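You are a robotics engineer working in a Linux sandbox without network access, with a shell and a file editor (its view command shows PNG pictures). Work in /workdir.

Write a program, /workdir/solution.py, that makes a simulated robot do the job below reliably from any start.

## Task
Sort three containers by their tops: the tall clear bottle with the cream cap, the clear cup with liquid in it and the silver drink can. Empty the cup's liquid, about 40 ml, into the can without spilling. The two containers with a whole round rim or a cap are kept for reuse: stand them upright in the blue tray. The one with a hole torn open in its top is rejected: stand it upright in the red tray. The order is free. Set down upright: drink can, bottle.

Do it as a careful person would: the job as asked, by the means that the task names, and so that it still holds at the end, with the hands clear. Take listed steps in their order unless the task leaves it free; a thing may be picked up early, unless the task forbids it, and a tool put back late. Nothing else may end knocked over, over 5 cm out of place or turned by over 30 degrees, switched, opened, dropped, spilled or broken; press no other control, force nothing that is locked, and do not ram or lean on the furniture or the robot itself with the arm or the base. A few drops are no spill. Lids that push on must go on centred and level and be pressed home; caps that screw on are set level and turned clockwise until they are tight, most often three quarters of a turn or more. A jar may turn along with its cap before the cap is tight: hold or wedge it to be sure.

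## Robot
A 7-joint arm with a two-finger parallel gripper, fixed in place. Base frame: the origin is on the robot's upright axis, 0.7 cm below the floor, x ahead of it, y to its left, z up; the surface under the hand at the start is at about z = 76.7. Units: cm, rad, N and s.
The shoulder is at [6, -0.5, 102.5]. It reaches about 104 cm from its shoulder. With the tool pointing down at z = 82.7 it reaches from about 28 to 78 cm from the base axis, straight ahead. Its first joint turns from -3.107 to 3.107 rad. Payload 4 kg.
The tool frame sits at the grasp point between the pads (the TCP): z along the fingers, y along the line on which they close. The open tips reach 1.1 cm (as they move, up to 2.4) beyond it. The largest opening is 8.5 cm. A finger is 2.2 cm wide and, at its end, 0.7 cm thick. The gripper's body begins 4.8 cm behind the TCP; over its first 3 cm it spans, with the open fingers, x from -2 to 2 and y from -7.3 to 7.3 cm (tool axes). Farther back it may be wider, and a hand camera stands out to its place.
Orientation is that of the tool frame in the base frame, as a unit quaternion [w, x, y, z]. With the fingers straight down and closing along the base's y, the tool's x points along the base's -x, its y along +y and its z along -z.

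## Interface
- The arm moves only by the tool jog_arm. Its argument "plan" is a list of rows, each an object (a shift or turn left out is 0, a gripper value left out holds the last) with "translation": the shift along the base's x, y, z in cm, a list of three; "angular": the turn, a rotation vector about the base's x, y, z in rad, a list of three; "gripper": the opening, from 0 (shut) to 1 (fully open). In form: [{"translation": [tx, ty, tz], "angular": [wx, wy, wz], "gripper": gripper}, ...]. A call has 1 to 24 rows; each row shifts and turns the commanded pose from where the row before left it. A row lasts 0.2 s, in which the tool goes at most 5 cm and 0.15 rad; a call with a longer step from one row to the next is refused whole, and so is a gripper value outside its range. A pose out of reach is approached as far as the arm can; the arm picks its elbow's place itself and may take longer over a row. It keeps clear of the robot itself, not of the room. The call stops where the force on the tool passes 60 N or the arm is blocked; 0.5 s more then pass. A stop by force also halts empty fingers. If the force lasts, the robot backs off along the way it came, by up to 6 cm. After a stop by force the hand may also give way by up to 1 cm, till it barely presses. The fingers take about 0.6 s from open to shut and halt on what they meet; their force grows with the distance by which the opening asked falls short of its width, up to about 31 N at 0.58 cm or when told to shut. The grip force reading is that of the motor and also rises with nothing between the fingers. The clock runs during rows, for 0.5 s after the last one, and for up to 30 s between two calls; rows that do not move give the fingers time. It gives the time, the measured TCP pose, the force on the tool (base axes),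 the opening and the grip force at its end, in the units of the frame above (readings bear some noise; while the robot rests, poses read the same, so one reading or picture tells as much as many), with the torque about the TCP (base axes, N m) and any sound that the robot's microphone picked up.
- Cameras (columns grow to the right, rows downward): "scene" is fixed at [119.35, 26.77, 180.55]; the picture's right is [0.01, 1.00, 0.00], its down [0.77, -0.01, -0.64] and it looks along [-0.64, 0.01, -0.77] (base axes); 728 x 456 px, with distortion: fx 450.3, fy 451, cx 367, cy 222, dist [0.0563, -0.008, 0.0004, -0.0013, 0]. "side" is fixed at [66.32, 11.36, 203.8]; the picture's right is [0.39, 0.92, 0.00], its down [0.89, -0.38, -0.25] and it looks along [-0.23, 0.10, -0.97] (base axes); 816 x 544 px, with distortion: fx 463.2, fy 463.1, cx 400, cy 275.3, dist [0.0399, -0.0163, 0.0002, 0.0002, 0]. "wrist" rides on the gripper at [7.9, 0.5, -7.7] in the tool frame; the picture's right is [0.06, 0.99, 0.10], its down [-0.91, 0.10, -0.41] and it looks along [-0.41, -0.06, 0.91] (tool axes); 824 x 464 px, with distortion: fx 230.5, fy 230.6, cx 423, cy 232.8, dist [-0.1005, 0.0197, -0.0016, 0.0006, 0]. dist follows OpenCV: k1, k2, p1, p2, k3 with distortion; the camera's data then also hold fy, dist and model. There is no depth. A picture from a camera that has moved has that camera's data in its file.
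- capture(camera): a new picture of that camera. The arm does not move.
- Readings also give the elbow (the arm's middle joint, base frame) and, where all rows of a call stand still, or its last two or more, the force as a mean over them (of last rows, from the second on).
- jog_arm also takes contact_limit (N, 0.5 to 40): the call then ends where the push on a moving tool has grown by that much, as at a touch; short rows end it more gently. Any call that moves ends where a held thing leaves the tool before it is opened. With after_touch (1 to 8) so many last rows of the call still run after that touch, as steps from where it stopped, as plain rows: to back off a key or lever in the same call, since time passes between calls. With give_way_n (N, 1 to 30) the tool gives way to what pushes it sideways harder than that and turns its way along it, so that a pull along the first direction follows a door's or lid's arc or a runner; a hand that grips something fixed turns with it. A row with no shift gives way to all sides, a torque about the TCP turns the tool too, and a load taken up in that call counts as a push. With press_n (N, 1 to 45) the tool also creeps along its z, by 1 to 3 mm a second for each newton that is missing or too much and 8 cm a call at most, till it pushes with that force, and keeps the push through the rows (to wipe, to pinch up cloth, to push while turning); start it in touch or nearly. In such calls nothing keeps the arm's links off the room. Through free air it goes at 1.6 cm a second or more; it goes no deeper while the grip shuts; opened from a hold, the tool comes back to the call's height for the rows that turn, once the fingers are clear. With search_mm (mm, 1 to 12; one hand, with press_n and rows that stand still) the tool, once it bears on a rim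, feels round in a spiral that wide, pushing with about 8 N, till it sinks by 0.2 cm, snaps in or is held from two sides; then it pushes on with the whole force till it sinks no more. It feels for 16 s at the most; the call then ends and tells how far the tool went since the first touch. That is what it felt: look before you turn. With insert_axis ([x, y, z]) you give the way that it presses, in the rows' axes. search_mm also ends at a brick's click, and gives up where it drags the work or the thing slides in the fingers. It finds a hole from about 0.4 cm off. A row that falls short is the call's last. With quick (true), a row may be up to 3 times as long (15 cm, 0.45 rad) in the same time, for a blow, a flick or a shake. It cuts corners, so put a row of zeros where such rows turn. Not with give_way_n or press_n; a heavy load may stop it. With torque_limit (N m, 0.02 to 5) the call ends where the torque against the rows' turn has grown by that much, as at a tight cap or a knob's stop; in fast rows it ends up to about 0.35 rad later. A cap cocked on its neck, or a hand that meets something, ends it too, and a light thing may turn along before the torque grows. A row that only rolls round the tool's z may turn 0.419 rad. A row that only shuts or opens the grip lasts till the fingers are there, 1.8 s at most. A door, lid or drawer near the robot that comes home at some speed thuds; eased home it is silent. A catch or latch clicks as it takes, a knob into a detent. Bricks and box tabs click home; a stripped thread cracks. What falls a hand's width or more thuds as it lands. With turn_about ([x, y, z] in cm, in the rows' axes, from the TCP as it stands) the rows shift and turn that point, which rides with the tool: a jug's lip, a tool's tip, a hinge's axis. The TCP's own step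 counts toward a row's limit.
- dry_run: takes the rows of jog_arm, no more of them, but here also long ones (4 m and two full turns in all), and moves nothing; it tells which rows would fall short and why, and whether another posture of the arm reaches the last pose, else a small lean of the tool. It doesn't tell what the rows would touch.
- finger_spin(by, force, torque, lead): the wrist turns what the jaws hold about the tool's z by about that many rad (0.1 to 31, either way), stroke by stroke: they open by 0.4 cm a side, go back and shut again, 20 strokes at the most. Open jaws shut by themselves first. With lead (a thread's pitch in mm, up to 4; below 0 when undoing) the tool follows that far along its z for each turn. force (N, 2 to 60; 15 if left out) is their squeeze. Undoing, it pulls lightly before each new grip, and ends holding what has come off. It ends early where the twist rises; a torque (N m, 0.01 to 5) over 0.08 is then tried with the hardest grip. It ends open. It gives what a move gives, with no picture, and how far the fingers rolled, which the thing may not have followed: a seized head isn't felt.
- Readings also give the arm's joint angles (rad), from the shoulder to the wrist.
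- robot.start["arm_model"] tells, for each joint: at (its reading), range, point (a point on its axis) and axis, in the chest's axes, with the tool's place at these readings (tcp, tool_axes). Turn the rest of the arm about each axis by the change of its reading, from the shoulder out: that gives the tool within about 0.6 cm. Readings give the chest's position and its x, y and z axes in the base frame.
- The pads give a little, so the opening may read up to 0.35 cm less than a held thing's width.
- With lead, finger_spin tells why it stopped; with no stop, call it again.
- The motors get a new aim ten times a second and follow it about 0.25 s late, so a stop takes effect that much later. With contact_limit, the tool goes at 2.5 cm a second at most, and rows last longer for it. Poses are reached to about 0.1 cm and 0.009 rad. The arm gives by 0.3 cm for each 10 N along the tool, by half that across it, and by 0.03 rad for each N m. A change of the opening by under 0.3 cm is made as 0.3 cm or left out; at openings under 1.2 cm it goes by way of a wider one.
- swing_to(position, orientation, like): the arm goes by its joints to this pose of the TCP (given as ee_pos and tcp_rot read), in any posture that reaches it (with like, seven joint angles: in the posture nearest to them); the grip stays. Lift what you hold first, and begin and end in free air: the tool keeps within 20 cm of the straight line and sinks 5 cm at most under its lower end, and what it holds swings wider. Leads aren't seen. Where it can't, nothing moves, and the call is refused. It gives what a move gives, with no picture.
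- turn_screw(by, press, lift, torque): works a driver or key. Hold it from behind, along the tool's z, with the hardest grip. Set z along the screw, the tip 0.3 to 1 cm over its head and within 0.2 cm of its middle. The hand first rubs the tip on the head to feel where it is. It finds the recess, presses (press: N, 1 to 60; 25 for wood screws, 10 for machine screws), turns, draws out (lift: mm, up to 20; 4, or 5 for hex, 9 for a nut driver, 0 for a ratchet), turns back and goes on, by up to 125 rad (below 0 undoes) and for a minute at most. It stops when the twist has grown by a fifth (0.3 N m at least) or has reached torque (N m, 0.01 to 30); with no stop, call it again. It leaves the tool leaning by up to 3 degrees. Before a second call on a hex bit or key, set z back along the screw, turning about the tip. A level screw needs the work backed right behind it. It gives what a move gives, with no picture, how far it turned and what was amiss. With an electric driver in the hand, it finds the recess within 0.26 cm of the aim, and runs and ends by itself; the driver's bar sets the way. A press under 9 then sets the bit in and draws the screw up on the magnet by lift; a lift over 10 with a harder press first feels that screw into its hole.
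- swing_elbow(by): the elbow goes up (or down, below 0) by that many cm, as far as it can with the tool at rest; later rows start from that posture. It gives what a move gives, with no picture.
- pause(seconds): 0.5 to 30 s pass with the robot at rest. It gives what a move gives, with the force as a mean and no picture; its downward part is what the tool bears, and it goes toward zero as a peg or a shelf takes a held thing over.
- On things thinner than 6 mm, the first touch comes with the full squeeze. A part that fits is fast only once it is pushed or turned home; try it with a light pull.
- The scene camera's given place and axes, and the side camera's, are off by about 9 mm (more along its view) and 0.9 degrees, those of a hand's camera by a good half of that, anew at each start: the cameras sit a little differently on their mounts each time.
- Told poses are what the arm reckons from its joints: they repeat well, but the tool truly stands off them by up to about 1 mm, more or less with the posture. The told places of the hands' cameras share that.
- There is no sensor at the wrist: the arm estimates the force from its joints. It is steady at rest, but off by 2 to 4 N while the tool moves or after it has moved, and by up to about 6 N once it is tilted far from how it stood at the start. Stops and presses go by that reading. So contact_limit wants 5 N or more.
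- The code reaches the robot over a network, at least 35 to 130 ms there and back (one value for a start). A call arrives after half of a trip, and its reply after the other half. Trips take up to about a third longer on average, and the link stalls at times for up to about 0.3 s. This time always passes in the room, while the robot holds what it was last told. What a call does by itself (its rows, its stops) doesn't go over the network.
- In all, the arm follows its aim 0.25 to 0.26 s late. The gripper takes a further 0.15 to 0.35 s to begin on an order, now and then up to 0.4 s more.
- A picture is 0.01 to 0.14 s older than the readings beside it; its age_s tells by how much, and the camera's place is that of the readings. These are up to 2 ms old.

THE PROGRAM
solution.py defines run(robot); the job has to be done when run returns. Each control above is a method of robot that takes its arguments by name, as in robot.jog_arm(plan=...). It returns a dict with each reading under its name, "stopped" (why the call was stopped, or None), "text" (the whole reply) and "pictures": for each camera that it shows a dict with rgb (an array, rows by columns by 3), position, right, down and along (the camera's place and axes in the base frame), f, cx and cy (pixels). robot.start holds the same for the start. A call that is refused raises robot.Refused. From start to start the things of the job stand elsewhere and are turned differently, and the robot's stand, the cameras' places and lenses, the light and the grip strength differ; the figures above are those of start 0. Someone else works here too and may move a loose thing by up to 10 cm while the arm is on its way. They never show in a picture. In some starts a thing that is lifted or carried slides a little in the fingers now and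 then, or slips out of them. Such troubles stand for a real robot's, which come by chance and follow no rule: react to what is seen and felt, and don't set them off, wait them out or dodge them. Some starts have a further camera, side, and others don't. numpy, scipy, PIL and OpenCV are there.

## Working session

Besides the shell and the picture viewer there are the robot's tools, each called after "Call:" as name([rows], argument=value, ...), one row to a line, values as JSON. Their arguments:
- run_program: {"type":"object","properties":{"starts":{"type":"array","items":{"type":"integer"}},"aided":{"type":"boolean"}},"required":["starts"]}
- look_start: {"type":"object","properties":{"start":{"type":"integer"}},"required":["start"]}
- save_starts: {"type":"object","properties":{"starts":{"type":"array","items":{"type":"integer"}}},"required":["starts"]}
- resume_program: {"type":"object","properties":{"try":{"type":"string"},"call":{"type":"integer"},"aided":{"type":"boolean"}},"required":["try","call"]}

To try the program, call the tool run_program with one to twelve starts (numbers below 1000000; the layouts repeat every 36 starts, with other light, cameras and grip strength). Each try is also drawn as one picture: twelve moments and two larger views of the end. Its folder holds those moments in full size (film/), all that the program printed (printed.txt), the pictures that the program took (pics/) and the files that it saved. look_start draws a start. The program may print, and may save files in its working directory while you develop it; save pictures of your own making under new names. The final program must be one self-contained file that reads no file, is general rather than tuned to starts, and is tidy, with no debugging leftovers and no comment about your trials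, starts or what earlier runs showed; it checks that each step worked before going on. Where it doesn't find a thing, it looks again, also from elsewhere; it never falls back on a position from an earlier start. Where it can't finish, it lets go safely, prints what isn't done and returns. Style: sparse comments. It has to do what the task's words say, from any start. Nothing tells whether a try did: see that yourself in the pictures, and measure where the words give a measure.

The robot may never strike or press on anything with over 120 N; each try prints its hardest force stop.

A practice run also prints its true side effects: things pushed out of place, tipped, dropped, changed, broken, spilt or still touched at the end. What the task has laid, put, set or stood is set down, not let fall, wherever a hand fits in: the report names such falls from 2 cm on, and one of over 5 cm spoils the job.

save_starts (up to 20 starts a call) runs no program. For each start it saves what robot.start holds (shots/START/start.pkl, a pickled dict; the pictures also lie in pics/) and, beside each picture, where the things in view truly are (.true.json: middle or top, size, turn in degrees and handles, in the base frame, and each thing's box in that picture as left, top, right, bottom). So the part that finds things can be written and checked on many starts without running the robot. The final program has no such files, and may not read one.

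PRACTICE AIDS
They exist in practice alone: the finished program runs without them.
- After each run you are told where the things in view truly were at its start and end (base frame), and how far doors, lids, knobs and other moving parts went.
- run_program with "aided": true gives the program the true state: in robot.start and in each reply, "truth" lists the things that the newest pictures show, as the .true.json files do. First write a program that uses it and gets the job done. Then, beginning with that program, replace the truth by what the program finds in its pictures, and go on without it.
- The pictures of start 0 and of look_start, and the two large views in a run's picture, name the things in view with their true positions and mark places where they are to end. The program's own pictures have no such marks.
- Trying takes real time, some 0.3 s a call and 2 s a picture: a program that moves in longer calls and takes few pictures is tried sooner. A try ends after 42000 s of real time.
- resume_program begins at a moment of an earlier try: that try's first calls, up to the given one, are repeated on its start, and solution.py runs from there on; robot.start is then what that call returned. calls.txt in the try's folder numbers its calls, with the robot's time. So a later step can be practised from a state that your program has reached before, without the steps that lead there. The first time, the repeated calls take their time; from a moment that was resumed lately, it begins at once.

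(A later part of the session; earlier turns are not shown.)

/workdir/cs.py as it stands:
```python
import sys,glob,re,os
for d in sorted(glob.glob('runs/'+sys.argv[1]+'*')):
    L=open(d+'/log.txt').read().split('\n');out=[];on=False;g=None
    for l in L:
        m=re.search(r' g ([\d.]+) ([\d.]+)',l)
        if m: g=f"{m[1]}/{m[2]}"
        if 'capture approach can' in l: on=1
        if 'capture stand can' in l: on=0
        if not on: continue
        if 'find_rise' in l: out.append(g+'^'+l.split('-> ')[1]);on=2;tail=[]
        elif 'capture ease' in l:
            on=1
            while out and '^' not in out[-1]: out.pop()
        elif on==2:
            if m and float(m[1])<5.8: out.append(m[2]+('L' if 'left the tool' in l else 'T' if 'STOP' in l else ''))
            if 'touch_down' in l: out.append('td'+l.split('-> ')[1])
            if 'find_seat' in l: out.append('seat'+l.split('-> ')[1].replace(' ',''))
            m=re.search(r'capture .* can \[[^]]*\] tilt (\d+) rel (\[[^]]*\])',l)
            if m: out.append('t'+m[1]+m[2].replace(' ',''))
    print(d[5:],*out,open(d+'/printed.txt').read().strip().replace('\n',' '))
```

Call:
run_program(starts=[25,26,27,28,29,31,32,33,34,35], aided=true)

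```text
start 25: the program ran to its end; ended at 452 s after 224 calls; force stops 0; side effects: none; picture: runs/022_start25/film.png
truly, at the start (base frame, cm): alcohol dipping cup middle [20.5, -32.4, 79.9], turned 67.0 degrees; empty drink can middle [33.2, -24.8, 84.2], turned 174.0 degrees; blue sorting tray middle [47.6, -10.0, 78.9], turned 49.0 degrees; red sorting tray middle [69.3, 16.6, 78.9], turned -160.0 degrees; alcohol bottle middle [73.6, -52.7, 86.5], turned 156.0 degrees; grey heating plate cord middle [33.1, -47.2, 77.7]; brown power strip cord middle [17.8, -56.6, 77.5]
truly, at the end (base frame, cm): alcohol dipping cup middle [44.2, -7.2, 80.3], turned 175.0 degrees; empty drink can middle [69.4, 16.3, 84.6], turned -107.0 degrees; blue sorting tray middle [47.6, -10.0, 78.9], turned 49.0 degrees; red sorting tray middle [69.3, 16.6, 78.9], turned -160.0 degrees; alcohol bottle middle [51.1, -13.0, 85.7], turned 158.0 degrees; bottle cap middle [51.1, -13.0, 93.9], turned 158.0 degrees; grey heating plate plug middle [52.5, -29.4, 80.1], turned -48.0 degrees; power strip switch middle [55.2, -32.4, 79.8], turned to -11.0 degrees (shut -11.0, open 11.0); grey USB plug middle [57.7, -35.2, 84.2], turned -48.0 degrees; white phone charger middle [57.7, -35.2, 81.2], turned -48.0 degrees; yellow power strip middle [56.2, -33.5, 78.3], turned -48.0 degrees; black iron plug middle [60.1, -37.9, 80.1], turned -48.0 degrees; beige rag middle [86.6, -6.7, 77.0], its own corners [[86.9, 2.5, 77.0], [78.7, -2.9, 77.0], [86.3, -15.7, 77.0], [94.5, -10.3, 77.1]], 100% lying open
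truly, parts that move: heating plate switch turns from -11 (shut) to 11 (open) degrees: -11 at the start, -11 to -11 on the way, -11 at the end; power strip switch turns from -11 (shut) to 11 (open) degrees: -11 at the start, -11 to -11 on the way, -11 at the end; pliers handle turns from 0 (shut) to 32 (open) degrees: 0 at the start, 0 to 0 on the way, 0 at the end; tweezer leaf turns from 0 (shut) to 4 (open) degrees: -0 at the start, -0 to -0 on the way, -0 at the end; soldering iron switch turns from -11 (shut) to 11 (open) degrees: -11 at the start, -11 to -11 on the way, -11 at the end

start 26: the program ran to its end; ended at 461 s after 234 calls; force stops 0; side effects: none; picture: runs/022_start26/film.png
truly, at the start (base frame, cm): alcohol dipping cup middle [44.9, 10.4, 78.8], turned 6.0 degrees; empty drink can middle [28.8, 16.0, 83.0], turned -4.0 degrees; blue sorting tray middle [47.9, 34.8, 77.7], turned -92.0 degrees; red sorting tray middle [36.8, 63.1, 77.7], turned -119.0 degrees; alcohol bottle middle [87.7, 20.7, 85.3], turned -156.0 degrees
truly, at the end (base frame, cm): alcohol dipping cup middle [52.7, 34.7, 79.2], turned -93.0 degrees; empty drink can middle [36.9, 63.0, 83.4], turned 65.0 degrees; blue sorting tray middle [47.9, 34.8, 77.7], turned -92.0 degrees; red sorting tray middle [36.8, 63.1, 77.7], turned -119.0 degrees; alcohol bottle middle [43.2, 34.9, 84.5], turned -117.0 degrees; bottle cap middle [43.2, 34.9, 92.8], turned -117.0 degrees; grey heating plate plug middle [56.3, 20.2, 78.9], turned 0.0 degrees; grey USB plug middle [64.1, 20.3, 83.0], turned 0.0 degrees; power strip switch middle [60.4, 20.3, 78.6], turned to -11.0 degrees (shut -11.0, open 11.0); white phone charger middle [64.1, 20.3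, 80.0], turned 0.0 degrees; yellow power strip middle [61.9, 20.3, 77.1], turned 0.0 degrees; black iron plug middle [67.7, 20.3, 78.9], turned 0.0 degrees; white charging lead middle [63.1, 11.5, 79.9]; white tablet frame middle [74.9, 38.9, 77.2], turned -97.0 degrees; dark green phone board middle [76.4, 20.1, 77.0], turned -89.0 degrees; cream side rail middle [77.6, 23.0, 77.1], turned -91.0 degrees
truly, parts that move: heating plate switch turns from -11 (shut) to 11 (open) degrees: -11 at the start, -11 to -11 on the way, -11 at the end; power strip switch turns from -11 (shut) to 11 (open) degrees: -11 at the start, -11 to -11 on the way, -11 at the end; pliers handle turns from 0 (shut) to 32 (open) degrees: -0 at the start, -0 to -0 on the way, -0 at the end; tweezer leaf turns from 0 (shut) to 4 (open) degrees: -0 at the start, -0 to -0 on the way, -0 at the end; soldering iron switch turns from -11 (shut) to 11 (open) degrees: -11 at the start, -11 to -11 on the way, -11 at the end

start 27: the program ran to its end; ended at 494 s after 270 calls; force stops 0; side effects: drink can broken; picture: runs/022_start27/film.png
truly, at the start (base frame, cm): alcohol dipping cup middle [34.9, -9.6, 79.9], turned 88.0 degrees; empty drink can middle [44.8, -5.8, 84.2], turned 22.0 degrees; blue sorting tray middle [49.8, 32.3, 78.9], turned 64.0 degrees; red sorting tray middle [41.3, 64.3, 78.9], turned 86.0 degrees; alcohol bottle middle [89.5, 9.0, 86.5], turned -162.0 degrees; grey heating plate plug middle [58.2, 11.9, 80.1], turned -6.0 degrees; power strip switch middle [62.3, 11.5, 79.8], turned to -11.0 degrees (shut -11.0, open 11.0)
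truly, at the end (base frame, cm): alcohol dipping cup middle [53.7, 30.4, 80.3], turned 118.0 degrees; empty drink can middle [41.0, 64.4, 84.6], turned 69.0 degrees; blue sorting tray middle [49.8, 32.3, 78.9], turned 64.0 degrees; red sorting tray middle [41.3, 64.3, 78.9], turned 86.0 degrees; alcohol bottle middle [45.6, 34.0, 85.7], turned -117.0 degrees; bottle cap middle [45.6, 34.0, 93.9], turned -117.0 degrees; grey heating plate plug middle [58.2, 11.9, 80.1], turned -6.0 degrees; grey USB plug middle [66.0, 11.1, 84.2], turned -6.0 degrees; power strip switch middle [62.3, 11.5, 79.8], turned to -11.0 degrees (shut -11.0, open 11.0); white phone charger middle [66.0, 11.1, 81.2], turned -6.0 degrees; yellow power strip middle [63.8, 11.3, 78.3], turned -6.0 degrees; black iron plug middle [69.6, 10.7, 80.1], turned -6.0 degrees; white charging lead middle [64.0, 2.3, 81.1]; white tablet frame middle [76.9, 29.4, 78.4], turned -116.0 degrees; beige rag middle [68.0, 51.6, 77.0], its own corners [[62.0, 58.6, 77.0], [59.6, 49.1, 77.0], [73.8, 44.8, 77.0], [76.2, 54.3, 77.0]], 100% lying open; small blue contact board middle [79.4, 16.8, 78.4], turned -116.0 degrees
truly, parts that move: power strip switch turns from -11 (shut) to 11 (open) degrees: -11 at the start, -11 to -11 on the way, -11 at the end; heating plate switch turns from -11 (shut) to 11 (open) degrees: -11 at the start, -11 to -11 on the way, -11 at the end; pliers handle turns from 0 (shut) to 32 (open) degrees: 0 at the start, 0 to 0 on the way, 0 at the end; tweezer leaf turns from 0 (shut) to 4 (open) degrees: -0 at the start, -0 to -0 on the way, -0 at the end; soldering iron switch turns from -11 (shut) to 11 (open) degrees: -11 at the start, -11 to -11 on the way, -11 at the end; parts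 scale tare button slides from 0 (shut) to 2 (open) mm: -0 at the start, -0 to -0 on the way, -0 at the end

start 28: the program ran to its end; ended at 453 s after 237 calls; force stops 0; side effects: none; picture: runs/022_start28/film.png
truly, at the start (base frame, cm): alcohol dipping cup middle [44.0, 2.9, 79.1], turned 28.0 degrees; empty drink can middle [44.3, 15.9, 83.4], turned -119.0 degrees; blue sorting tray middle [38.0, 44.3, 78.1], turned -138.0 degrees; red sorting tray middle [33.7, 72.3, 78.1], turned -57.0 degrees; alcohol bottle middle [88.1, 28.4, 85.7], turned -151.0 degrees
truly, at the end (base frame, cm): alcohol dipping cup middle [34.8, 47.7, 79.5], turned 68.0 degrees; empty drink can middle [33.7, 72.4, 83.8], turned -92.0 degrees; blue sorting tray middle [38.0, 44.3, 78.1], turned -138.0 degrees; red sorting tray middle [33.7, 72.3, 78.1], turned -57.0 degrees; alcohol bottle middle [41.0, 41.0, 84.9], turned -100.0 degrees; bottle cap middle [41.0, 41.0, 93.1], turned -100.0 degrees; grey heating plate plug middle [56.9, 25.2, 79.3], turned 5.0 degrees; power strip switch middle [60.9, 25.6, 79.0], turned to -11.0 degrees (shut -11.0, open 11.0); grey USB plug middle [64.6, 25.9, 83.4], turned 5.0 degrees; white phone charger middle [64.6, 25.9, 80.4], turned 5.0 degrees; yellow power strip middle [62.4, 25.7, 77.5], turned 5.0 degrees
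truly, parts that move: heating plate switch turns from -11 (shut) to 11 (open) degrees: -11 at the start, -11 to -11 on the way, -11 at the end; power strip switch turns from -11 (shut) to 11 (open) degrees: -11 at the start, -11 to -11 on the way, -11 at the end; tweezer leaf turns from 0 (shut) to 4 (open) degrees: -0 at the start, -0 to -0 on the way, -0 at the end; soldering iron switch turns from -11 (shut) to 11 (open) degrees: -11 at the start, -11 to -11 on the way, -11 at the end; parts scale tare button slides from 0 (shut) to 2 (open) mm: -0 at the start, -0 to -0 on the way, -0 at the end; pliers handle turns from 0 (shut) to 32 (open) degrees: -0 at the start, -0 to -0 on the way, -0 at the end

start 29: the program ran to its end; ended at 936 s after 447 calls; force stops 0; side effects: drink can tipped; drink can was dropped, not set down; picture: runs/022_start29/film.png
truly, at the start (base frame, cm): alcohol dipping cup middle [46.0, -4.9, 79.3], turned 119.0 degrees; empty drink can middle [30.4, 4.7, 83.5], turned -161.0 degrees; blue sorting tray middle [38.7, 39.0, 78.2], turned 89.0 degrees; red sorting tray middle [31.6, 60.7, 78.2], turned -162.0 degrees; alcohol bottle middle [87.4, 23.2, 85.8], turned -154.0 degrees; grey heating plate plug middle [56.0, 21.8, 79.4], turned 2.0 degrees; grey USB plug middle [63.8, 22.1, 83.5], turned 2.0 degrees; power strip switch middle [60.1, 21.9, 79.1], turned to -11.0 degrees (shut -11.0, open 11.0); white phone charger middle [63.8, 22.1, 80.5], turned 2.0 degrees; white charging lead middle [63.0, 13.3, 80.4]; yellow power strip middle [61.6, 22.0, 77.6], turned 2.0 degrees; black iron plug middle [67.4, 22.2, 79.4], turned 2.0 degrees
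truly, at the end (base frame, cm): alcohol dipping cup middle [43.4, 39.0, 79.7], turned -160.0 degrees; empty drink can middle [35.1, 55.5, 81.2], turned 51.0 degrees; blue sorting tray middle [38.7, 39.0, 78.2], turned 89.0 degrees; red sorting tray middle [31.7, 60.7, 78.2], turned -162.0 degrees; alcohol bottle middle [34.1, 38.9, 85.0], turned -106.0 degrees; bottle cap middle [34.1, 38.9, 93.3], turned -105.0 degrees; grey heating plate plug middle [56.0, 21.8, 79.4], turned 2.0 degrees; grey USB plug middle [63.8, 22.1, 83.5], turned 2.0 degrees; power strip switch middle [60.1, 21.9, 79.1], turned to -11.0 degrees (shut -11.0, open 11.0); white phone charger middle [63.8, 22.1, 80.5], turned 2.0 degrees; yellow power strip middle [61.6, 22.0, 77.6], turned 2.0 degrees; white charging lead middle [63.0, 13.3, 80.4]; black iron plug middle [67.4, 22.2, 79.4], turned 2.0 degrees
truly, parts that move: power strip switch turns from -11 (shut) to 11 (open) degrees: -11 at the start, -11 to -11 on the way, -11 at the end; heating plate switch turns from -11 (shut) to 11 (open) degrees: -11 at the start, -11 to -11 on the way, -11 at the end; tweezer leaf turns from 0 (shut) to 4 (open) degrees: -0 at the start, -0 to -0 on the way, -0 at the end; pliers handle turns from 0 (shut) to 32 (open) degrees: -0 at the start, -0 to -0 on the way, -0 at the end; soldering iron switch turns from -11 (shut) to 11 (open) degrees: -11 at the start, -11 to -11 on the way, -11 at the end; parts scale tare button slides from 0 (shut) to 2 (open) mm: -0 at the start, -0 to -0 on the way, -0 at the end
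Trouble: the can is no longer where it stood.
Trouble: the can was not found standing on the bench.
Trouble: the can is no longer where it stood.
Trouble: the can was not found standing on the bench.
Trouble: the can was not found standing on the bench.
Trouble: the can was not found standing on the bench.
Not done: the can does not stand in the red tray.

start 31: the program ran to its end; ended at 459 s after 234 calls; force stops 0; side effects: none; picture: runs/022_start31/film.png
truly, at the start (base frame, cm): alcohol dipping cup middle [46.1, -3.1, 79.5], turned -95.0 degrees; empty drink can middle [40.4, 6.9, 83.8], turned -3.0 degrees; blue sorting tray middle [35.6, 33.0, 78.5], turned -142.0 degrees; red sorting tray middle [34.1, 60.3, 78.5], turned 71.0 degrees; alcohol bottle middle [86.2, 19.4, 86.1], turned -155.0 degrees
truly, at the end (base frame, cm): alcohol dipping cup middle [32.7, 36.5, 79.9], turned -55.0 degrees; empty drink can middle [34.1, 60.2, 84.2], turned 32.0 degrees; blue sorting tray middle [35.6, 33.0, 78.5], turned -142.0 degrees; red sorting tray middle [34.1, 60.3, 78.5], turned 71.0 degrees; alcohol bottle middle [38.5, 29.0, 85.3], turned -105.0 degrees; bottle cap middle [38.5, 29.0, 93.5], turned -105.0 degrees; grey heating plate plug middle [54.8, 18.4, 79.6], turned 1.0 degrees; power strip switch middle [58.9, 18.5, 79.4], turned to -11.0 degrees (shut -11.0, open 11.0); grey USB plug middle [62.6, 18.6, 83.8], turned 1.0 degrees; white phone charger middle [62.6, 18.6, 80.7], turned 1.0 degrees; yellow power strip middle [60.4, 18.5, 77.9], turned 1.0 degrees
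truly, parts that move: heating plate switch turns from -11 (shut) to 11 (open) degrees: -11 at the start, -11 to -11 on the way, -11 at the end; power strip switch turns from -11 (shut) to 11 (open) degrees: -11 at the start, -11 to -11 on the way, -11 at the end; pliers handle turns from 0 (shut) to 32 (open) degrees: 0 at the start, 0 to 0 on the way, 0 at the end; tweezer leaf turns from 0 (shut) to 4 (open) degrees: -0 at the start, -0 to -0 on the way, -0 at the end; soldering iron switch turns from -11 (shut) to 11 (open) degrees: -11 at the start, -11 to -11 on the way, -11 at the end

start 32: the program ran to its end; ended at 444 s after 226 calls; force stops 0; side effects: none; picture: runs/022_start32/film.png
truly, at the start (base frame, cm): alcohol dipping cup middle [16.6, -31.0, 78.9], turned -111.0 degrees; empty drink can middle [35.7, -28.0, 83.2], turned 15.0 degrees; blue sorting tray middle [54.2, -20.3, 77.9], turned -130.0 degrees; red sorting tray middle [68.1, 5.7, 77.9], turned 170.0 degrees; alcohol bottle middle [68.3, -59.8, 85.5], turned 154.0 degrees
truly, at the end (base frame, cm): alcohol dipping cup middle [50.7, -17.2, 79.3], turned -127.0 degrees; empty drink can middle [68.1, 5.7, 83.6], turned 53.0 degrees; blue sorting tray middle [54.2, -20.3, 77.9], turned -130.0 degrees; red sorting tray middle [68.1, 5.7, 77.9], turned 170.0 degrees; alcohol bottle middle [57.6, -23.3, 84.7], turned 174.0 degrees; bottle cap middle [57.6, -23.3, 92.9], turned 174.0 degrees; grey heating plate plug middle [47.8, -36.0, 79.0], turned -50.0 degrees; grey USB plug middle [52.9, -41.9, 83.1], turned -50.0 degrees; power strip switch middle [50.5, -39.1, 78.8], turned to -11.0 degrees (shut -11.0, open 11.0); white phone charger middle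 [52.9, -41.9, 80.1], turned -50.0 degrees; yellow power strip middle [51.5, -40.2, 77.3], turned -50.0 degrees; white charging lead middle [45.5, -46.8, 80.0]; black iron plug middle [55.2, -44.7, 79.0], turned -50.0 degrees
truly, parts that move: heating plate switch turns from -11 (shut) to 11 (open) degrees: -11 at the start, -11 to -11 on the way, -11 at the end; power strip switch turns from -11 (shut) to 11 (open) degrees: -11 at the start, -11 to -11 on the way, -11 at the end; pliers handle turns from 0 (shut) to 32 (open) degrees: -0 at the start, -0 to -0 on the way, -0 at the end; tweezer leaf turns from 0 (shut) to 4 (open) degrees: -0 at the start, -0 to -0 on the way, -0 at the end; soldering iron switch turns from -11 (shut) to 11 (open) degrees: -11 at the start, -11 to -11 on the way, -11 at the end

start 33: the program ran to its end; ended at 437 s after 225 calls; force stops 0; side effects: none; picture: runs/022_start33/film.png
truly, at the start (base frame, cm): alcohol dipping cup middle [27.5, -0.3, 78.6], turned -142.0 degrees; empty drink can middle [40.7, 6.2, 82.9], turned -42.0 degrees; blue sorting tray middle [29.1, 31.7, 77.6], turned 13.0 degrees; red sorting tray middle [25.4, 69.1, 77.6], turned 121.0 degrees; alcohol bottle middle [82.0, 24.0, 85.2], turned -151.0 degrees; grey heating plate plug middle [50.8, 20.9, 78.8], turned 5.0 degrees
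truly, at the end (base frame, cm): alcohol dipping cup middle [28.1, 36.2, 79.0], turned -112.0 degrees; empty drink can middle [25.3, 69.3, 83.3], turned 2.0 degrees; blue sorting tray middle [29.2, 31.8, 77.6], turned 13.0 degrees; red sorting tray middle [25.4, 69.1, 77.6], turned 121.0 degrees; alcohol bottle middle [30.2, 27.2, 84.4], turned -90.0 degrees; bottle cap middle [30.2, 27.2, 92.6], turned -90.0 degrees; grey heating plate plug middle [50.8, 20.9, 78.8], turned 5.0 degrees; power strip switch middle [54.9, 21.3, 78.5], turned to -11.0 degrees (shut -11.0, open 11.0); grey USB plug middle [58.5, 21.6, 82.9], turned 5.0 degrees; white phone charger middle [58.5, 21.6, 79.9], turned 5.0 degrees; yellow power strip middle [56.3, 21.4, 77.0], turned 5.0 degrees; white charging lead middle [58.3, 12.8, 79.7]; black iron plug middle [62.1, 22.0, 78.8], turned 5.0 degrees
truly, parts that move: heating plate switch turns from -11 (shut) to 11 (open) degrees: -11 at the start, -11 to -11 on the way, -11 at the end; power strip switch turns from -11 (shut) to 11 (open) degrees: -11 at the start, -11 to -11 on the way, -11 at the end; tweezer leaf turns from 0 (shut) to 4 (open) degrees: -0 at the start, -0 to -0 on the way, -0 at the end; pliers handle turns from 0 (shut) to 32 (open) degrees: -0 at the start, -0 to -0 on the way, -0 at the end; soldering iron switch turns from -11 (shut) to 11 (open) degrees: -11 at the start, -11 to -11 on the way, -11 at the end; parts scale tare button slides from 0 (shut) to 2 (open) mm: -0 at the start, -0 to -0 on the way, -0 at the end

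start 34: the program ran to its end; ended at 455 s after 230 calls; force stops 0; side effects: none; picture: runs/022_start34/film.png
truly, at the start (base frame, cm): alcohol dipping cup middle [31.8, -5.0, 78.9], turned 173.0 degrees; empty drink can middle [29.1, 12.5, 83.2], turned -43.0 degrees; blue sorting tray middle [40.4, 46.9, 77.9], turned 91.0 degrees; red sorting tray middle [29.1, 71.8, 77.9], turned -89.0 degrees; alcohol bottle middle [83.3, 26.6, 85.5], turned -152.0 degrees; grey heating plate plug middle [52.0, 24.2, 79.1], turned 4.0 degrees; grey USB plug middle [59.7, 24.7, 83.2], turned 4.0 degrees; white phone charger middle [59.7, 24.7, 80.2], turned 4.0 degrees; power strip switch middle [56.0, 24.5, 78.8], turned to -11.0 degrees (shut -11.0, open 11.0); white charging lead middle [60.1, 16.2, 80.2]; yellow power strip middle [57.5, 24.6, 77.3], turned 4.0 degrees; black iron plug middle [63.3, 25.0, 79.1], turned 4.0 degrees
truly, at the end (base frame, cm): alcohol dipping cup middle [36.0, 46.8, 79.3], turned -69.0 degrees; empty drink can middle [29.2, 71.9, 83.6], turned 60.0 degrees; blue sorting tray middle [40.4, 46.9, 77.9], turned 91.0 degrees; red sorting tray middle [29.1, 71.8, 77.9], turned -89.0 degrees; alcohol bottle middle [44.8, 46.8, 84.7], turned -121.0 degrees; bottle cap middle [44.8, 46.8, 92.9], turned -121.0 degrees; beige rag middle [54.9, 65.0, 76.0], its own corners [[47.9, 70.9, 76.0], [47.1, 61.1, 76.0], [61.8, 59.3, 76.0], [62.6, 69.1, 76.1]], 100% lying open; black glass surround middle [52.5, 77.6, 77.3], turned -118.0 degrees; grey phone back middle [52.3, 79.5, 76.9], turned -73.0 degrees; pliers handle middle [55.9, 77.6, 77.6], turned to -0.0 degrees (shut 0.0, open 32.0); white tablet shell middle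 [53.0, 79.4, 76.2], turned 4.0 degrees; red pliers middle [57.8, 77.5, 77.3], turned 49.0 degrees; grey heating plate plug middle [52.0, 24.2, 79.1], turned 4.0 degrees; black speaker grille middle [52.0, 83.0, 77.3], turned -86.0 degrees
truly, parts that move: power strip switch turns from -11 (shut) to 11 (open) degrees: -11 at the start, -11 to -11 on the way, -11 at the end; heating plate switch turns from -11 (shut) to 11 (open) degrees: -11 at the start, -11 to -11 on the way, -11 at the end; soldering iron switch turns from -11 (shut) to 11 (open) degrees: -11 at the start, -11 to -11 on the way, -11 at the end; tweezer leaf turns from 0 (shut) to 4 (open) degrees: -0 at the start, -0 to -0 on the way, -0 at the end; parts scale tare button slides from 0 (shut) to 2 (open) mm: -0 at the start, -0 to -0 on the way, -0 at the end; pliers handle turns from 0 (shut) to 32 (open) degrees: -0 at the start, -0 to -0 on the way, -0 at the end

start 35: the program ran to its end; ended at 560 s after 312 calls; force stops 0; side effects: drink can broken; picture: runs/022_start35/film.png
truly, at the start (base frame, cm): alcohol dipping cup middle [33.9, -0.5, 78.4], turned 109.0 degrees; empty drink can middle [25.8, 5.3, 82.6], turned 151.0 degrees; blue sorting tray middle [39.1, 33.6, 77.3], turned -82.0 degrees; red sorting tray middle [39.1, 62.9, 77.3], turned 86.0 degrees; alcohol bottle middle [83.8, 13.3, 84.9], turned -159.0 degrees
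truly, at the end (base frame, cm): alcohol dipping cup middle [43.7, 34.3, 78.8], turned 33.0 degrees; empty drink can middle [39.3, 63.0, 83.0], turned -98.0 degrees; blue sorting tray middle [39.1, 33.6, 77.3], turned -82.0 degrees; red sorting tray middle [39.2, 62.9, 77.3], turned 86.0 degrees; alcohol bottle middle [34.4, 32.9, 84.1], turned -100.0 degrees; bottle cap middle [34.4, 32.9, 92.4], turned -100.0 degrees; grey heating plate plug middle [52.4, 14.6, 78.5], turned -3.0 degrees; grey USB plug middle [60.2, 14.2, 82.6], turned -3.0 degrees; power strip switch middle [56.5, 14.4, 78.2], turned to -11.0 degrees (shut -11.0, open 11.0); white phone charger middle [60.2, 14.2, 79.6], turned -3.0 degrees; yellow power strip middle [58.0, 14.3, 76.7], turned -3.0 degrees; black iron plug middle [63.8, 14.0, 78.5], turned -3.0 degrees; white charging lead middle [58.7, 5.5, 79.5]; white tablet frame middle [70.4, 34.3, 76.8], turned -94.0 degrees; beige rag middle [60.2, 54.8, 75.4], its own corners [[53.9, 61.5, 75.4], [52.0, 51.9, 75.4], [66.4, 48.3, 75.4], [68.3, 57.9, 75.5]], 100% lying open
truly, parts that move: heating plate switch turns from -11 (shut) to 11 (open) degrees: -11 at the start, -11 to -11 on the way, -11 at the end; power strip switch turns from -11 (shut) to 11 (open) degrees: -11 at the start, -11 to -11 on the way, -11 at the end; pliers handle turns from 0 (shut) to 32 (open) degrees: 0 at the start, 0 to 0 on the way, 0 at the end; tweezer leaf turns from 0 (shut) to 4 (open) degrees: -0 at the start, -0 to -0 on the way, -0 at the end; soldering iron switch turns from -11 (shut) to 11 (open) degrees: -11 at the start, -11 to -11 on the way, -11 at the end; parts scale tare button slides from 0 (shut) to 2 (open) mm: -0 at the start, -0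 to -0 on the way, -0 at the end
```

```bash
cd /workdir && python cs.py 022 | cut -c1-900
```

```text
022_start25 5.68/0.0^0.0 5.6/0.1^0.0 5.49/0.0^0.0 5.49/2.0^1.2 1.3 1.7 1.4 t0[0.4,0.0,-4.4] 2.1 1.4 1.0 td-0.4 
022_start26 5.71/0.0^0.0 5.61/0.1^0.0 5.48/0.0^0.0 5.48/1.5^1.2 1.5 1.6 1.6 t0[0.3,0.2,-4.4] 2.0 1.5 2.2 td-0.4 
022_start27 5.72/0.2^0.15 5.64/0.1^0.15 5.56/0.3^0.0 5.44/0.2^0.0 5.36/0.0^0.0 5.28/0.4^0.0 5.16/0.0^0.0 5.0/1.0^1.2 0.9 0.7 0.8 t1[0.0,0.6,-4.5] 1.0 0.7 1.0 td-0.4 
022_start28 5.69/0.1^0.0 5.62/0.0^0.0 5.5/0.1^0.0 5.38/0.1^0.0 5.34/1.3^1.2 1.3 1.3 1.6 t0[0.1,0.5,-4.5] 1.3 1.5 2.5 td-0.4 
022_start29 5.74/0.0^0.0 5.64/0.0^0.0 5.52/0.1^0.0 5.42/1.2^1.2 1.3 1.1 0.5 t1[0.4,0.2,-4.4] 0.1 0.1 0.0 td-0.4 Trouble: the can is no longer where it stood. Trouble: the can was not found standing on the bench. Trouble: the can is no longer where it stood. Trouble: the can was not found standing on the bench. Trouble: the can was not found standing on the bench. Trouble: the can was not found standing on the bench. Not done: the can does not stand in the red tray.
022_start31 5.68/0.0^0.0 5.6/0.1^0.0 5.48/0.2^0.0 5.45/2.2^1.2 1.9 1.9 1.7 t0[-0.2,0.4,-4.4] 2.1 2.1 2.0T td-0.15 
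022_start32 5.67/0.1^0.0 5.61/0.1^0.0 5.49/0.2^0.0 5.43/1.8^1.2 2.1 1.7 2.3 t0[0.4,0.5,-4.4] 2.2 1.8 2.8 td-0.4 
022_start33 5.73/0.0^0.0 5.6/0.1^0.0 5.52/0.0^0.0 5.47/1.9^1.2 1.4 1.7 1.8 t0[-0.2,0.5,-4.2] 1.2 1.5 1.1 td-0.4 
022_start34 5.68/0.1^0.0 5.6/0.0^0.0 5.48/0.0^0.0 5.44/2.0^1.2 2.2 2.8 2.4 t0[0.2,0.5,-4.3] 1.7 2.5 3.4 td-0.4 
022_start35 5.72/0.1^0.0 5.64/0.0^0.0 5.53/0.1^0.15 5.43/0.6^1.2 5.43/0.0^0.0 5.36/0.2^1.05 5.36/0.1^0.0 5.24/0.0^0.0 5.16/0.6^0.0 5.08/0.3^1.2 5.08/2.2^1.2 2.6 2.4 2.7 t0[0.6,0.2,-4.5] 2.5 2.7 2.4 td-0.4 
```

```bash
cd /workdir && f(){ sed -n '/capture approach can/,/capture stand can/p' runs/022_start$1/log.txt | grep -v best_place | sed -E 's/ q \[[^]]*\]//; s/jog_arm/j/; s/capture/c/; s/, /,/g; s/find_rise .*->/rise/' | cut -c1-130; }; f 27 | head -75
```

```text
121 c approach can
   # spot_thing ['can[44.85,-5.65,91.68]'] -> [44.61,-5.87,91.68]
122 j 278.4 [44.36,-6.15,95.17] F [2.2,1.0,1.8] g 8.52 0.1  
124 c approach can
   # spot_thing ['can[44.61,-5.87,91.68]'] -> [44.75,-5.93,91.68]
125 j 283.1 [44.45,-6.17,88.77] F [1.4,1.5,1.4] g 8.52 0.2  
126 j 284.7 [44.45,-6.17,88.77] F [1.3,1.4,1.3] g 6.12 0.1  
127 j 286.0 [44.45,-6.17,88.77] F [1.2,1.3,1.5] g 5.72 0.1  
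129 c ease_on can
130 j 288.8 [44.52,-6.18,89.99] F [1.8,0.6,0.0] g 5.72 0.0  
131 pause 291.3 [44.51,-6.18,89.96] F [1.7,0.7,0.1] g 5.72 0.2  
133 c ease_on can
   # rise 0.15
134 j 293.4 [44.5,-6.18,89.85] F [1.0,0.6,0.6] g 5.72 0.2  
135 j 295.0 [44.5,-6.18,89.86] F [1.3,0.7,0.6] g 6.52 0.1  
136 j 296.4 [44.41,-6.18,88.81] F [0.2,1.6,2.4] g 6.52 0.0  
137 j 297.7 [44.52,-6.15,88.8] F [0.6,1.7,1.8] g 6.04 0.1  
138 j 299.2 [44.52,-6.15,88.8] F [0.4,1.6,1.9] g 5.64 0.2  
140 c ease_on can
141 j 301.7 [44.47,-6.2,89.95] F [2.4,0.7,1.0] g 5.64 0.1  
142 pause 304.3 [44.46,-6.2,89.95] F [2.6,0.9,1.0] g 5.64 0.1  
144 c ease_on can
   # rise 0.15
145 j 306.4 [44.45,-6.22,89.85] F [2.4,0.6,1.4] g 5.64 0.6  
146 j 308.0 [44.46,-6.22,89.85] F [2.5,0.6,1.3] g 6.44 0.0  
147 j 309.3 [44.5,-6.18,88.77] F [1.9,1.0,0.6] g 6.44 0.1  
148 j 310.9 [44.49,-6.19,88.77] F [1.7,1.1,0.7] g 5.92 0.0  
149 j 312.4 [44.49,-6.18,88.77] F [1.9,1.2,0.9] g 5.56 0.2  
151 c ease_on can can [44.9,-5.8,84.3] tilt 1 rel [0.4,0.4,-4.5]
152 j 314.9 [44.54,-6.2,90.0] F [2.3,1.4,0.1] g 5.52 0.2  
153 pause 317.5 [44.52,-6.18,89.97] F [2.3,1.4,0.5] g 5.56 0.3  
155 c ease_on can
   # rise 0.0
156 j 319.6 [44.52,-6.18,89.97] F [2.4,1.7,0.4] g 5.56 0.4  
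157 j 321.1 [44.52,-6.19,89.97] F [2.4,1.5,0.3] g 6.36 0.1  
158 j 322.5 [44.47,-6.16,88.81] F [2.7,0.6,1.7] g 6.32 0.0  
159 j 324.1 [44.46,-6.16,88.82] F [2.7,0.8,1.9] g 5.84 0.1  
160 j 325.6 [44.46,-6.16,88.83] F [2.5,1.0,1.6] g 5.44 0.1  
162 c ease_on can
163 j 328.1 [44.46,-6.19,90.03] F [2.0,1.4,1.1] g 5.44 0.1  
164 pause 330.6 [44.45,-6.18,89.99] F [1.9,1.5,1.1] g 5.44 0.2  
166 c ease_on can
   # rise 0.0
167 j 332.8 [44.45,-6.18,89.99] F [1.9,1.4,1.0] g 5.44 0.7  
168 j 334.1 [44.45,-6.19,89.99] F [2.1,1.1,1.0] g 6.24 0.1  
169 j 335.4 [44.47,-6.16,88.79] F [1.1,1.2,2.7] g 6.24 0.1  
170 j 337.0 [44.47,-6.16,88.79] F [1.0,1.5,3.0] g 5.76 0.5  
171 j 338.9 [44.46,-6.16,88.76] F [1.4,1.0,2.8] g 5.4 0.2 STOP stopped in row 3: the held thing left the tool; the commanded pose 
173 c ease_on can can [44.8,-5.7,84.2] tilt 0 rel [0.3,0.5,-4.6]
174 j 341.4 [44.45,-6.2,90.02] F [2.5,1.4,0.5] g 5.36 0.4  
175 pause 343.9 [44.44,-6.2,89.98] F [2.5,1.2,0.3] g 5.36 0.0  
177 c ease_on can
   # rise 0.0
178 j 346.0 [44.44,-6.19,89.98] F [2.7,1.2,0.3] g 5.36 0.1  
179 j 347.6 [44.53,-6.16,89.98] F [2.7,1.1,1.1] g 6.16 0.0  
180 j 348.9 [44.42,-6.16,88.77] F [2.1,0.8,2.7] g 6.16 0.1  
181 j 350.5 [44.42,-6.16,88.77] F [2.1,0.8,2.8] g 5.68 0.1  
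182 j 351.9 [44.41,-6.16,88.77] F [2.0,1.0,2.8] g 5.28 0.4  
184 c ease_on can
185 j 354.3 [44.44,-6.17,89.96] F [1.3,0.9,1.8] g 5.28 0.0  
186 pause 356.9 [44.44,-6.17,89.96] F [1.1,0.8,1.9] g 5.28 0.4  
188 c ease_on can
   # rise 0.0
189 j 359.0 [44.44,-6.17,89.95] F [1.0,0.9,1.9] g 5.28 0.1  
190 j 360.6 [44.44,-6.17,89.95] F [1.2,0.8,2.0] g 6.08 0.0  
191 j 361.9 [44.47,-6.14,88.79] F [2.7,1.2,2.5] g 6.08 0.0  
192 j 363.5 [44.46,-6.14,88.79] F [2.9,1.2,2.5] g 5.56 0.0  
193 j 365.0 [44.46,-6.14,88.8] F [2.6,1.3,2.6] g 5.16 0.0  
195 c ease_on can can [44.8,-5.7,84.2] tilt 1 rel [0.3,0.4,-4.6]
196 j 367.5 [44.53,-6.15,90.0] F [3.0,1.0,1.7] g 5.16 0.2  
197 pause 370.0 [44.51,-6.14,89.96] F [3.1,1.0,1.5] g 5.16 0.0  
199 c ease_on can
   # rise 0.0
200 j 372.2 [44.51,-6.14,89.96] F [3.1,1.0,1.6] g 5.16 0.1  
201 j 373.7 [44.51,-6.14,89.96] F [3.1,1.1,1.7] g 5.96 0.1  
```

```bash
cd /workdir && cat src/exp_can.py src/exp_can2.py; ls runs | tr '\n' ' '
```

```text
def run(robot):
    job=Job(robot);arm=job.arm
    N={'alcohol dipping cup':job.cup,'empty drink can':job.can,'alcohol bottle':job.bottle,'blue sorting tray':job.trays[0],'red sorting tray':job.trays[1]}
    def tr(r,name='empty drink can'):
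        for t in r['truth']:
            if t['name']==name: return t
    r0=robot.capture(camera='scene')
    for t in r0['truth']+robot.capture(camera='wrist')['truth']:
        o=N.get(t['name'])
        if o is not None:
            o.top=np.r_[t['centre'][:2],t['foot_top_z'][0]+o.height]
            if isinstance(o,Tray): o.heading=t['yaw']+90;job.bench=t['foot_top_z'][0]
    can=job.can;can.seat=(0.3,0,2.2)
    st=job.enter(job.drops(can,can.top))
    F=open('exp.txt','w')
    for k,dh in enumerate(range(-40,41,10)):
        t=tr(robot.capture(camera='wrist')) or tr(r0)
        can.top=np.r_[t['centre'][:2],can.top[2]]
        h=st.heading+dh
        low=can.top-2.2*UP-0.3*level(h)
        if not np.isfinite(job.crowding([(low,tool(h,st.pitch))],OPEN,can)): continue
        arm.move(low+8*UP,tool(h,st.pitch));arm.move(low,step=1)
        arm.grip(6.3)
        line=f"rel{wrap(h-t['yaw']):.0f}:"
        for o in np.arange(5.6,5.05,-0.1):
            arm.grip(o+0.31);arm.grip(o);a=arm.reading
            line+=f" {o:.1f}>{a['grip_width']}/{a['grip_force']}"+('S' if a['stopped'] else '')
            if a['stopped'] or a['grip_force']>=0.7: break
            if o<5.45:
                arm.move(low+1*UP,step=.5);t=tr(robot.capture(camera='wrist'));line+=f"(up{t['foot_top_z'][0]-job.bench:.1f})";arm.move(low,step=.5)
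        arm.move(low+1*UP,step=.5)
        r=robot.jog_arm(plan=[{'translation':[0,0,z]} for z in (2,-2,2,-2,2,-2,0)]);arm.rest(5)
        t=tr(robot.capture(camera='wrist'))
        line+=f" | {r['grip_width']}/{r['grip_force']} up{t['foot_top_z'][0]-job.bench:.1f} t{t['tilt']}"+('S' if r['stopped'] else '')
        arm.p,arm.R=arm.measured()
        ok=arm.follow([(low+z*UP,arm.R) for z in np.linspace(0.8,-0.8,12)],contact_limit=6)
        line+=f" press {arm.reading['ee_pos'][2]-low[2]:.2f} {'free' if ok else 'touch'} {arm.reading['grip_width']}/{arm.squeeze}"
        print(line,file=F,flush=True)
        arm.grip(6.2);arm.grip(OPEN);arm.move(low+8*UP)
    job.rise()


def run(robot):
    job=Job(robot);arm=job.arm
    N={'alcohol dipping cup':job.cup,'empty drink can':job.can,'alcohol bottle':job.bottle,'blue sorting tray':job.trays[0],'red sorting tray':job.trays[1]}
    def tr(r,name='empty drink can'):
        for t in r['truth']:
            if t['name']==name: return t
    r0=robot.capture(camera='scene')
    for t in r0['truth']+robot.capture(camera='wrist')['truth']:
        o=N.get(t['name'])
        if o is not None:
            o.top=np.r_[t['centre'][:2],t['foot_top_z'][0]+o.height]
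            if isinstance(o,Tray): o.heading=t['yaw']+90;job.bench=t['foot_top_z'][0]
    can=job.can;can.seat=(-1.5,0,3.5);can.pitches=(15,22,30)
    st=job.enter(job.drops(can,can.top))
    F=open('exp.txt','w')
    for k,ahead in enumerate((-2.0,-2.5,-1.5,-3,-1.0)):
        t=tr(robot.capture(camera='wrist')) or tr(r0)
        can.top=np.r_[t['centre'][:2],can.top[2]]
        h=st.heading
        low=can.top-3.5*UP-ahead*level(h)
        arm.move(low+8*UP,tool(h,st.pitch));ok=arm.move(low,step=1,contact_limit=8)
        arm.grip(6.8)
        line=f"p{st.pitch} a{ahead} {ok}:"
        for o in np.arange(6.2,4.55,-0.1):
            arm.grip(o+0.31);arm.grip(o);a=arm.reading
            if a['grip_force']>0.2 or a['stopped'] or o<5.55: line+=f" {o:.1f}>{a['grip_width']}/{a['grip_force']}"+('S' if a['stopped'] else '')
            if a['stopped'] or a['grip_force']>=3 or a['grip_width']-o>0.085 and a['grip_force']>1: break
        arm.move(low+1*UP,step=.5)
        r=robot.jog_arm(plan=[{'translation':[0,0,z]} for z in (2,-2,2,-2,2,-2,0)]);arm.rest(5)
        t=tr(robot.capture(camera='wrist'))
        line+=f" | {r['grip_width']}/{r['grip_force']} up{t['foot_top_z'][0]-job.bench:.1f} t{t['tilt']} a{(np.array(t['centre'])-low)@level(h):.1f}"+('S' if r['stopped'] else '')
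        arm.p,arm.R=arm.measured()
        ok=arm.follow([(low+z*UP,arm.R) for z in np.linspace(0.8,-0.8,12)],contact_limit=6)
        line+=f" press {arm.reading['ee_pos'][2]-low[2]:.2f} {'free' if ok else 'touch'} {arm.reading['grip_width']}/{arm.squeeze}"
        print(line,file=F,flush=True)
        arm.grip(6.2);arm.grip(OPEN);arm.move(low+8*UP)
    job.rise()
003_start0 004_start0 005_start0 006_start0 007_start0 007_start108 007_start36 007_start72 008_start0 008_start108 008_start36 008_start72 009_start1 009_start13 009_start18 009_start2 009_start3 009_start30 009_start36 009_start39 009_start4 009_start5 009_start7 009_start8 010_start13 010_start2 010_start3 010_start4 011_start0 011_start3 011_start5 011_start7 012_start0 012_start13 012_start2 012_start3 013_start0 013_start2 013_start3 013_start30 014_start2 015_start3 016_start4 017_start0 018_start0 018_start39 018_start5 019_start0 019_start2 019_start3 019_start30 019_start4 019_start8 020_start10 020_start11 020_start12 020_start14 020_start15 020_start16 020_start17 020_start19 020_start20 020_start21 020_start6 020_start9 021_start14 021_start15 021_start16 021_start17 021_start19 021_start20 021_start21 021_start22 021_start23 021_start24 022_start25 022_start26 022_start27 022_start28 022_start29 022_start31 022_start32 022_start33 022_start34 022_start35 
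```

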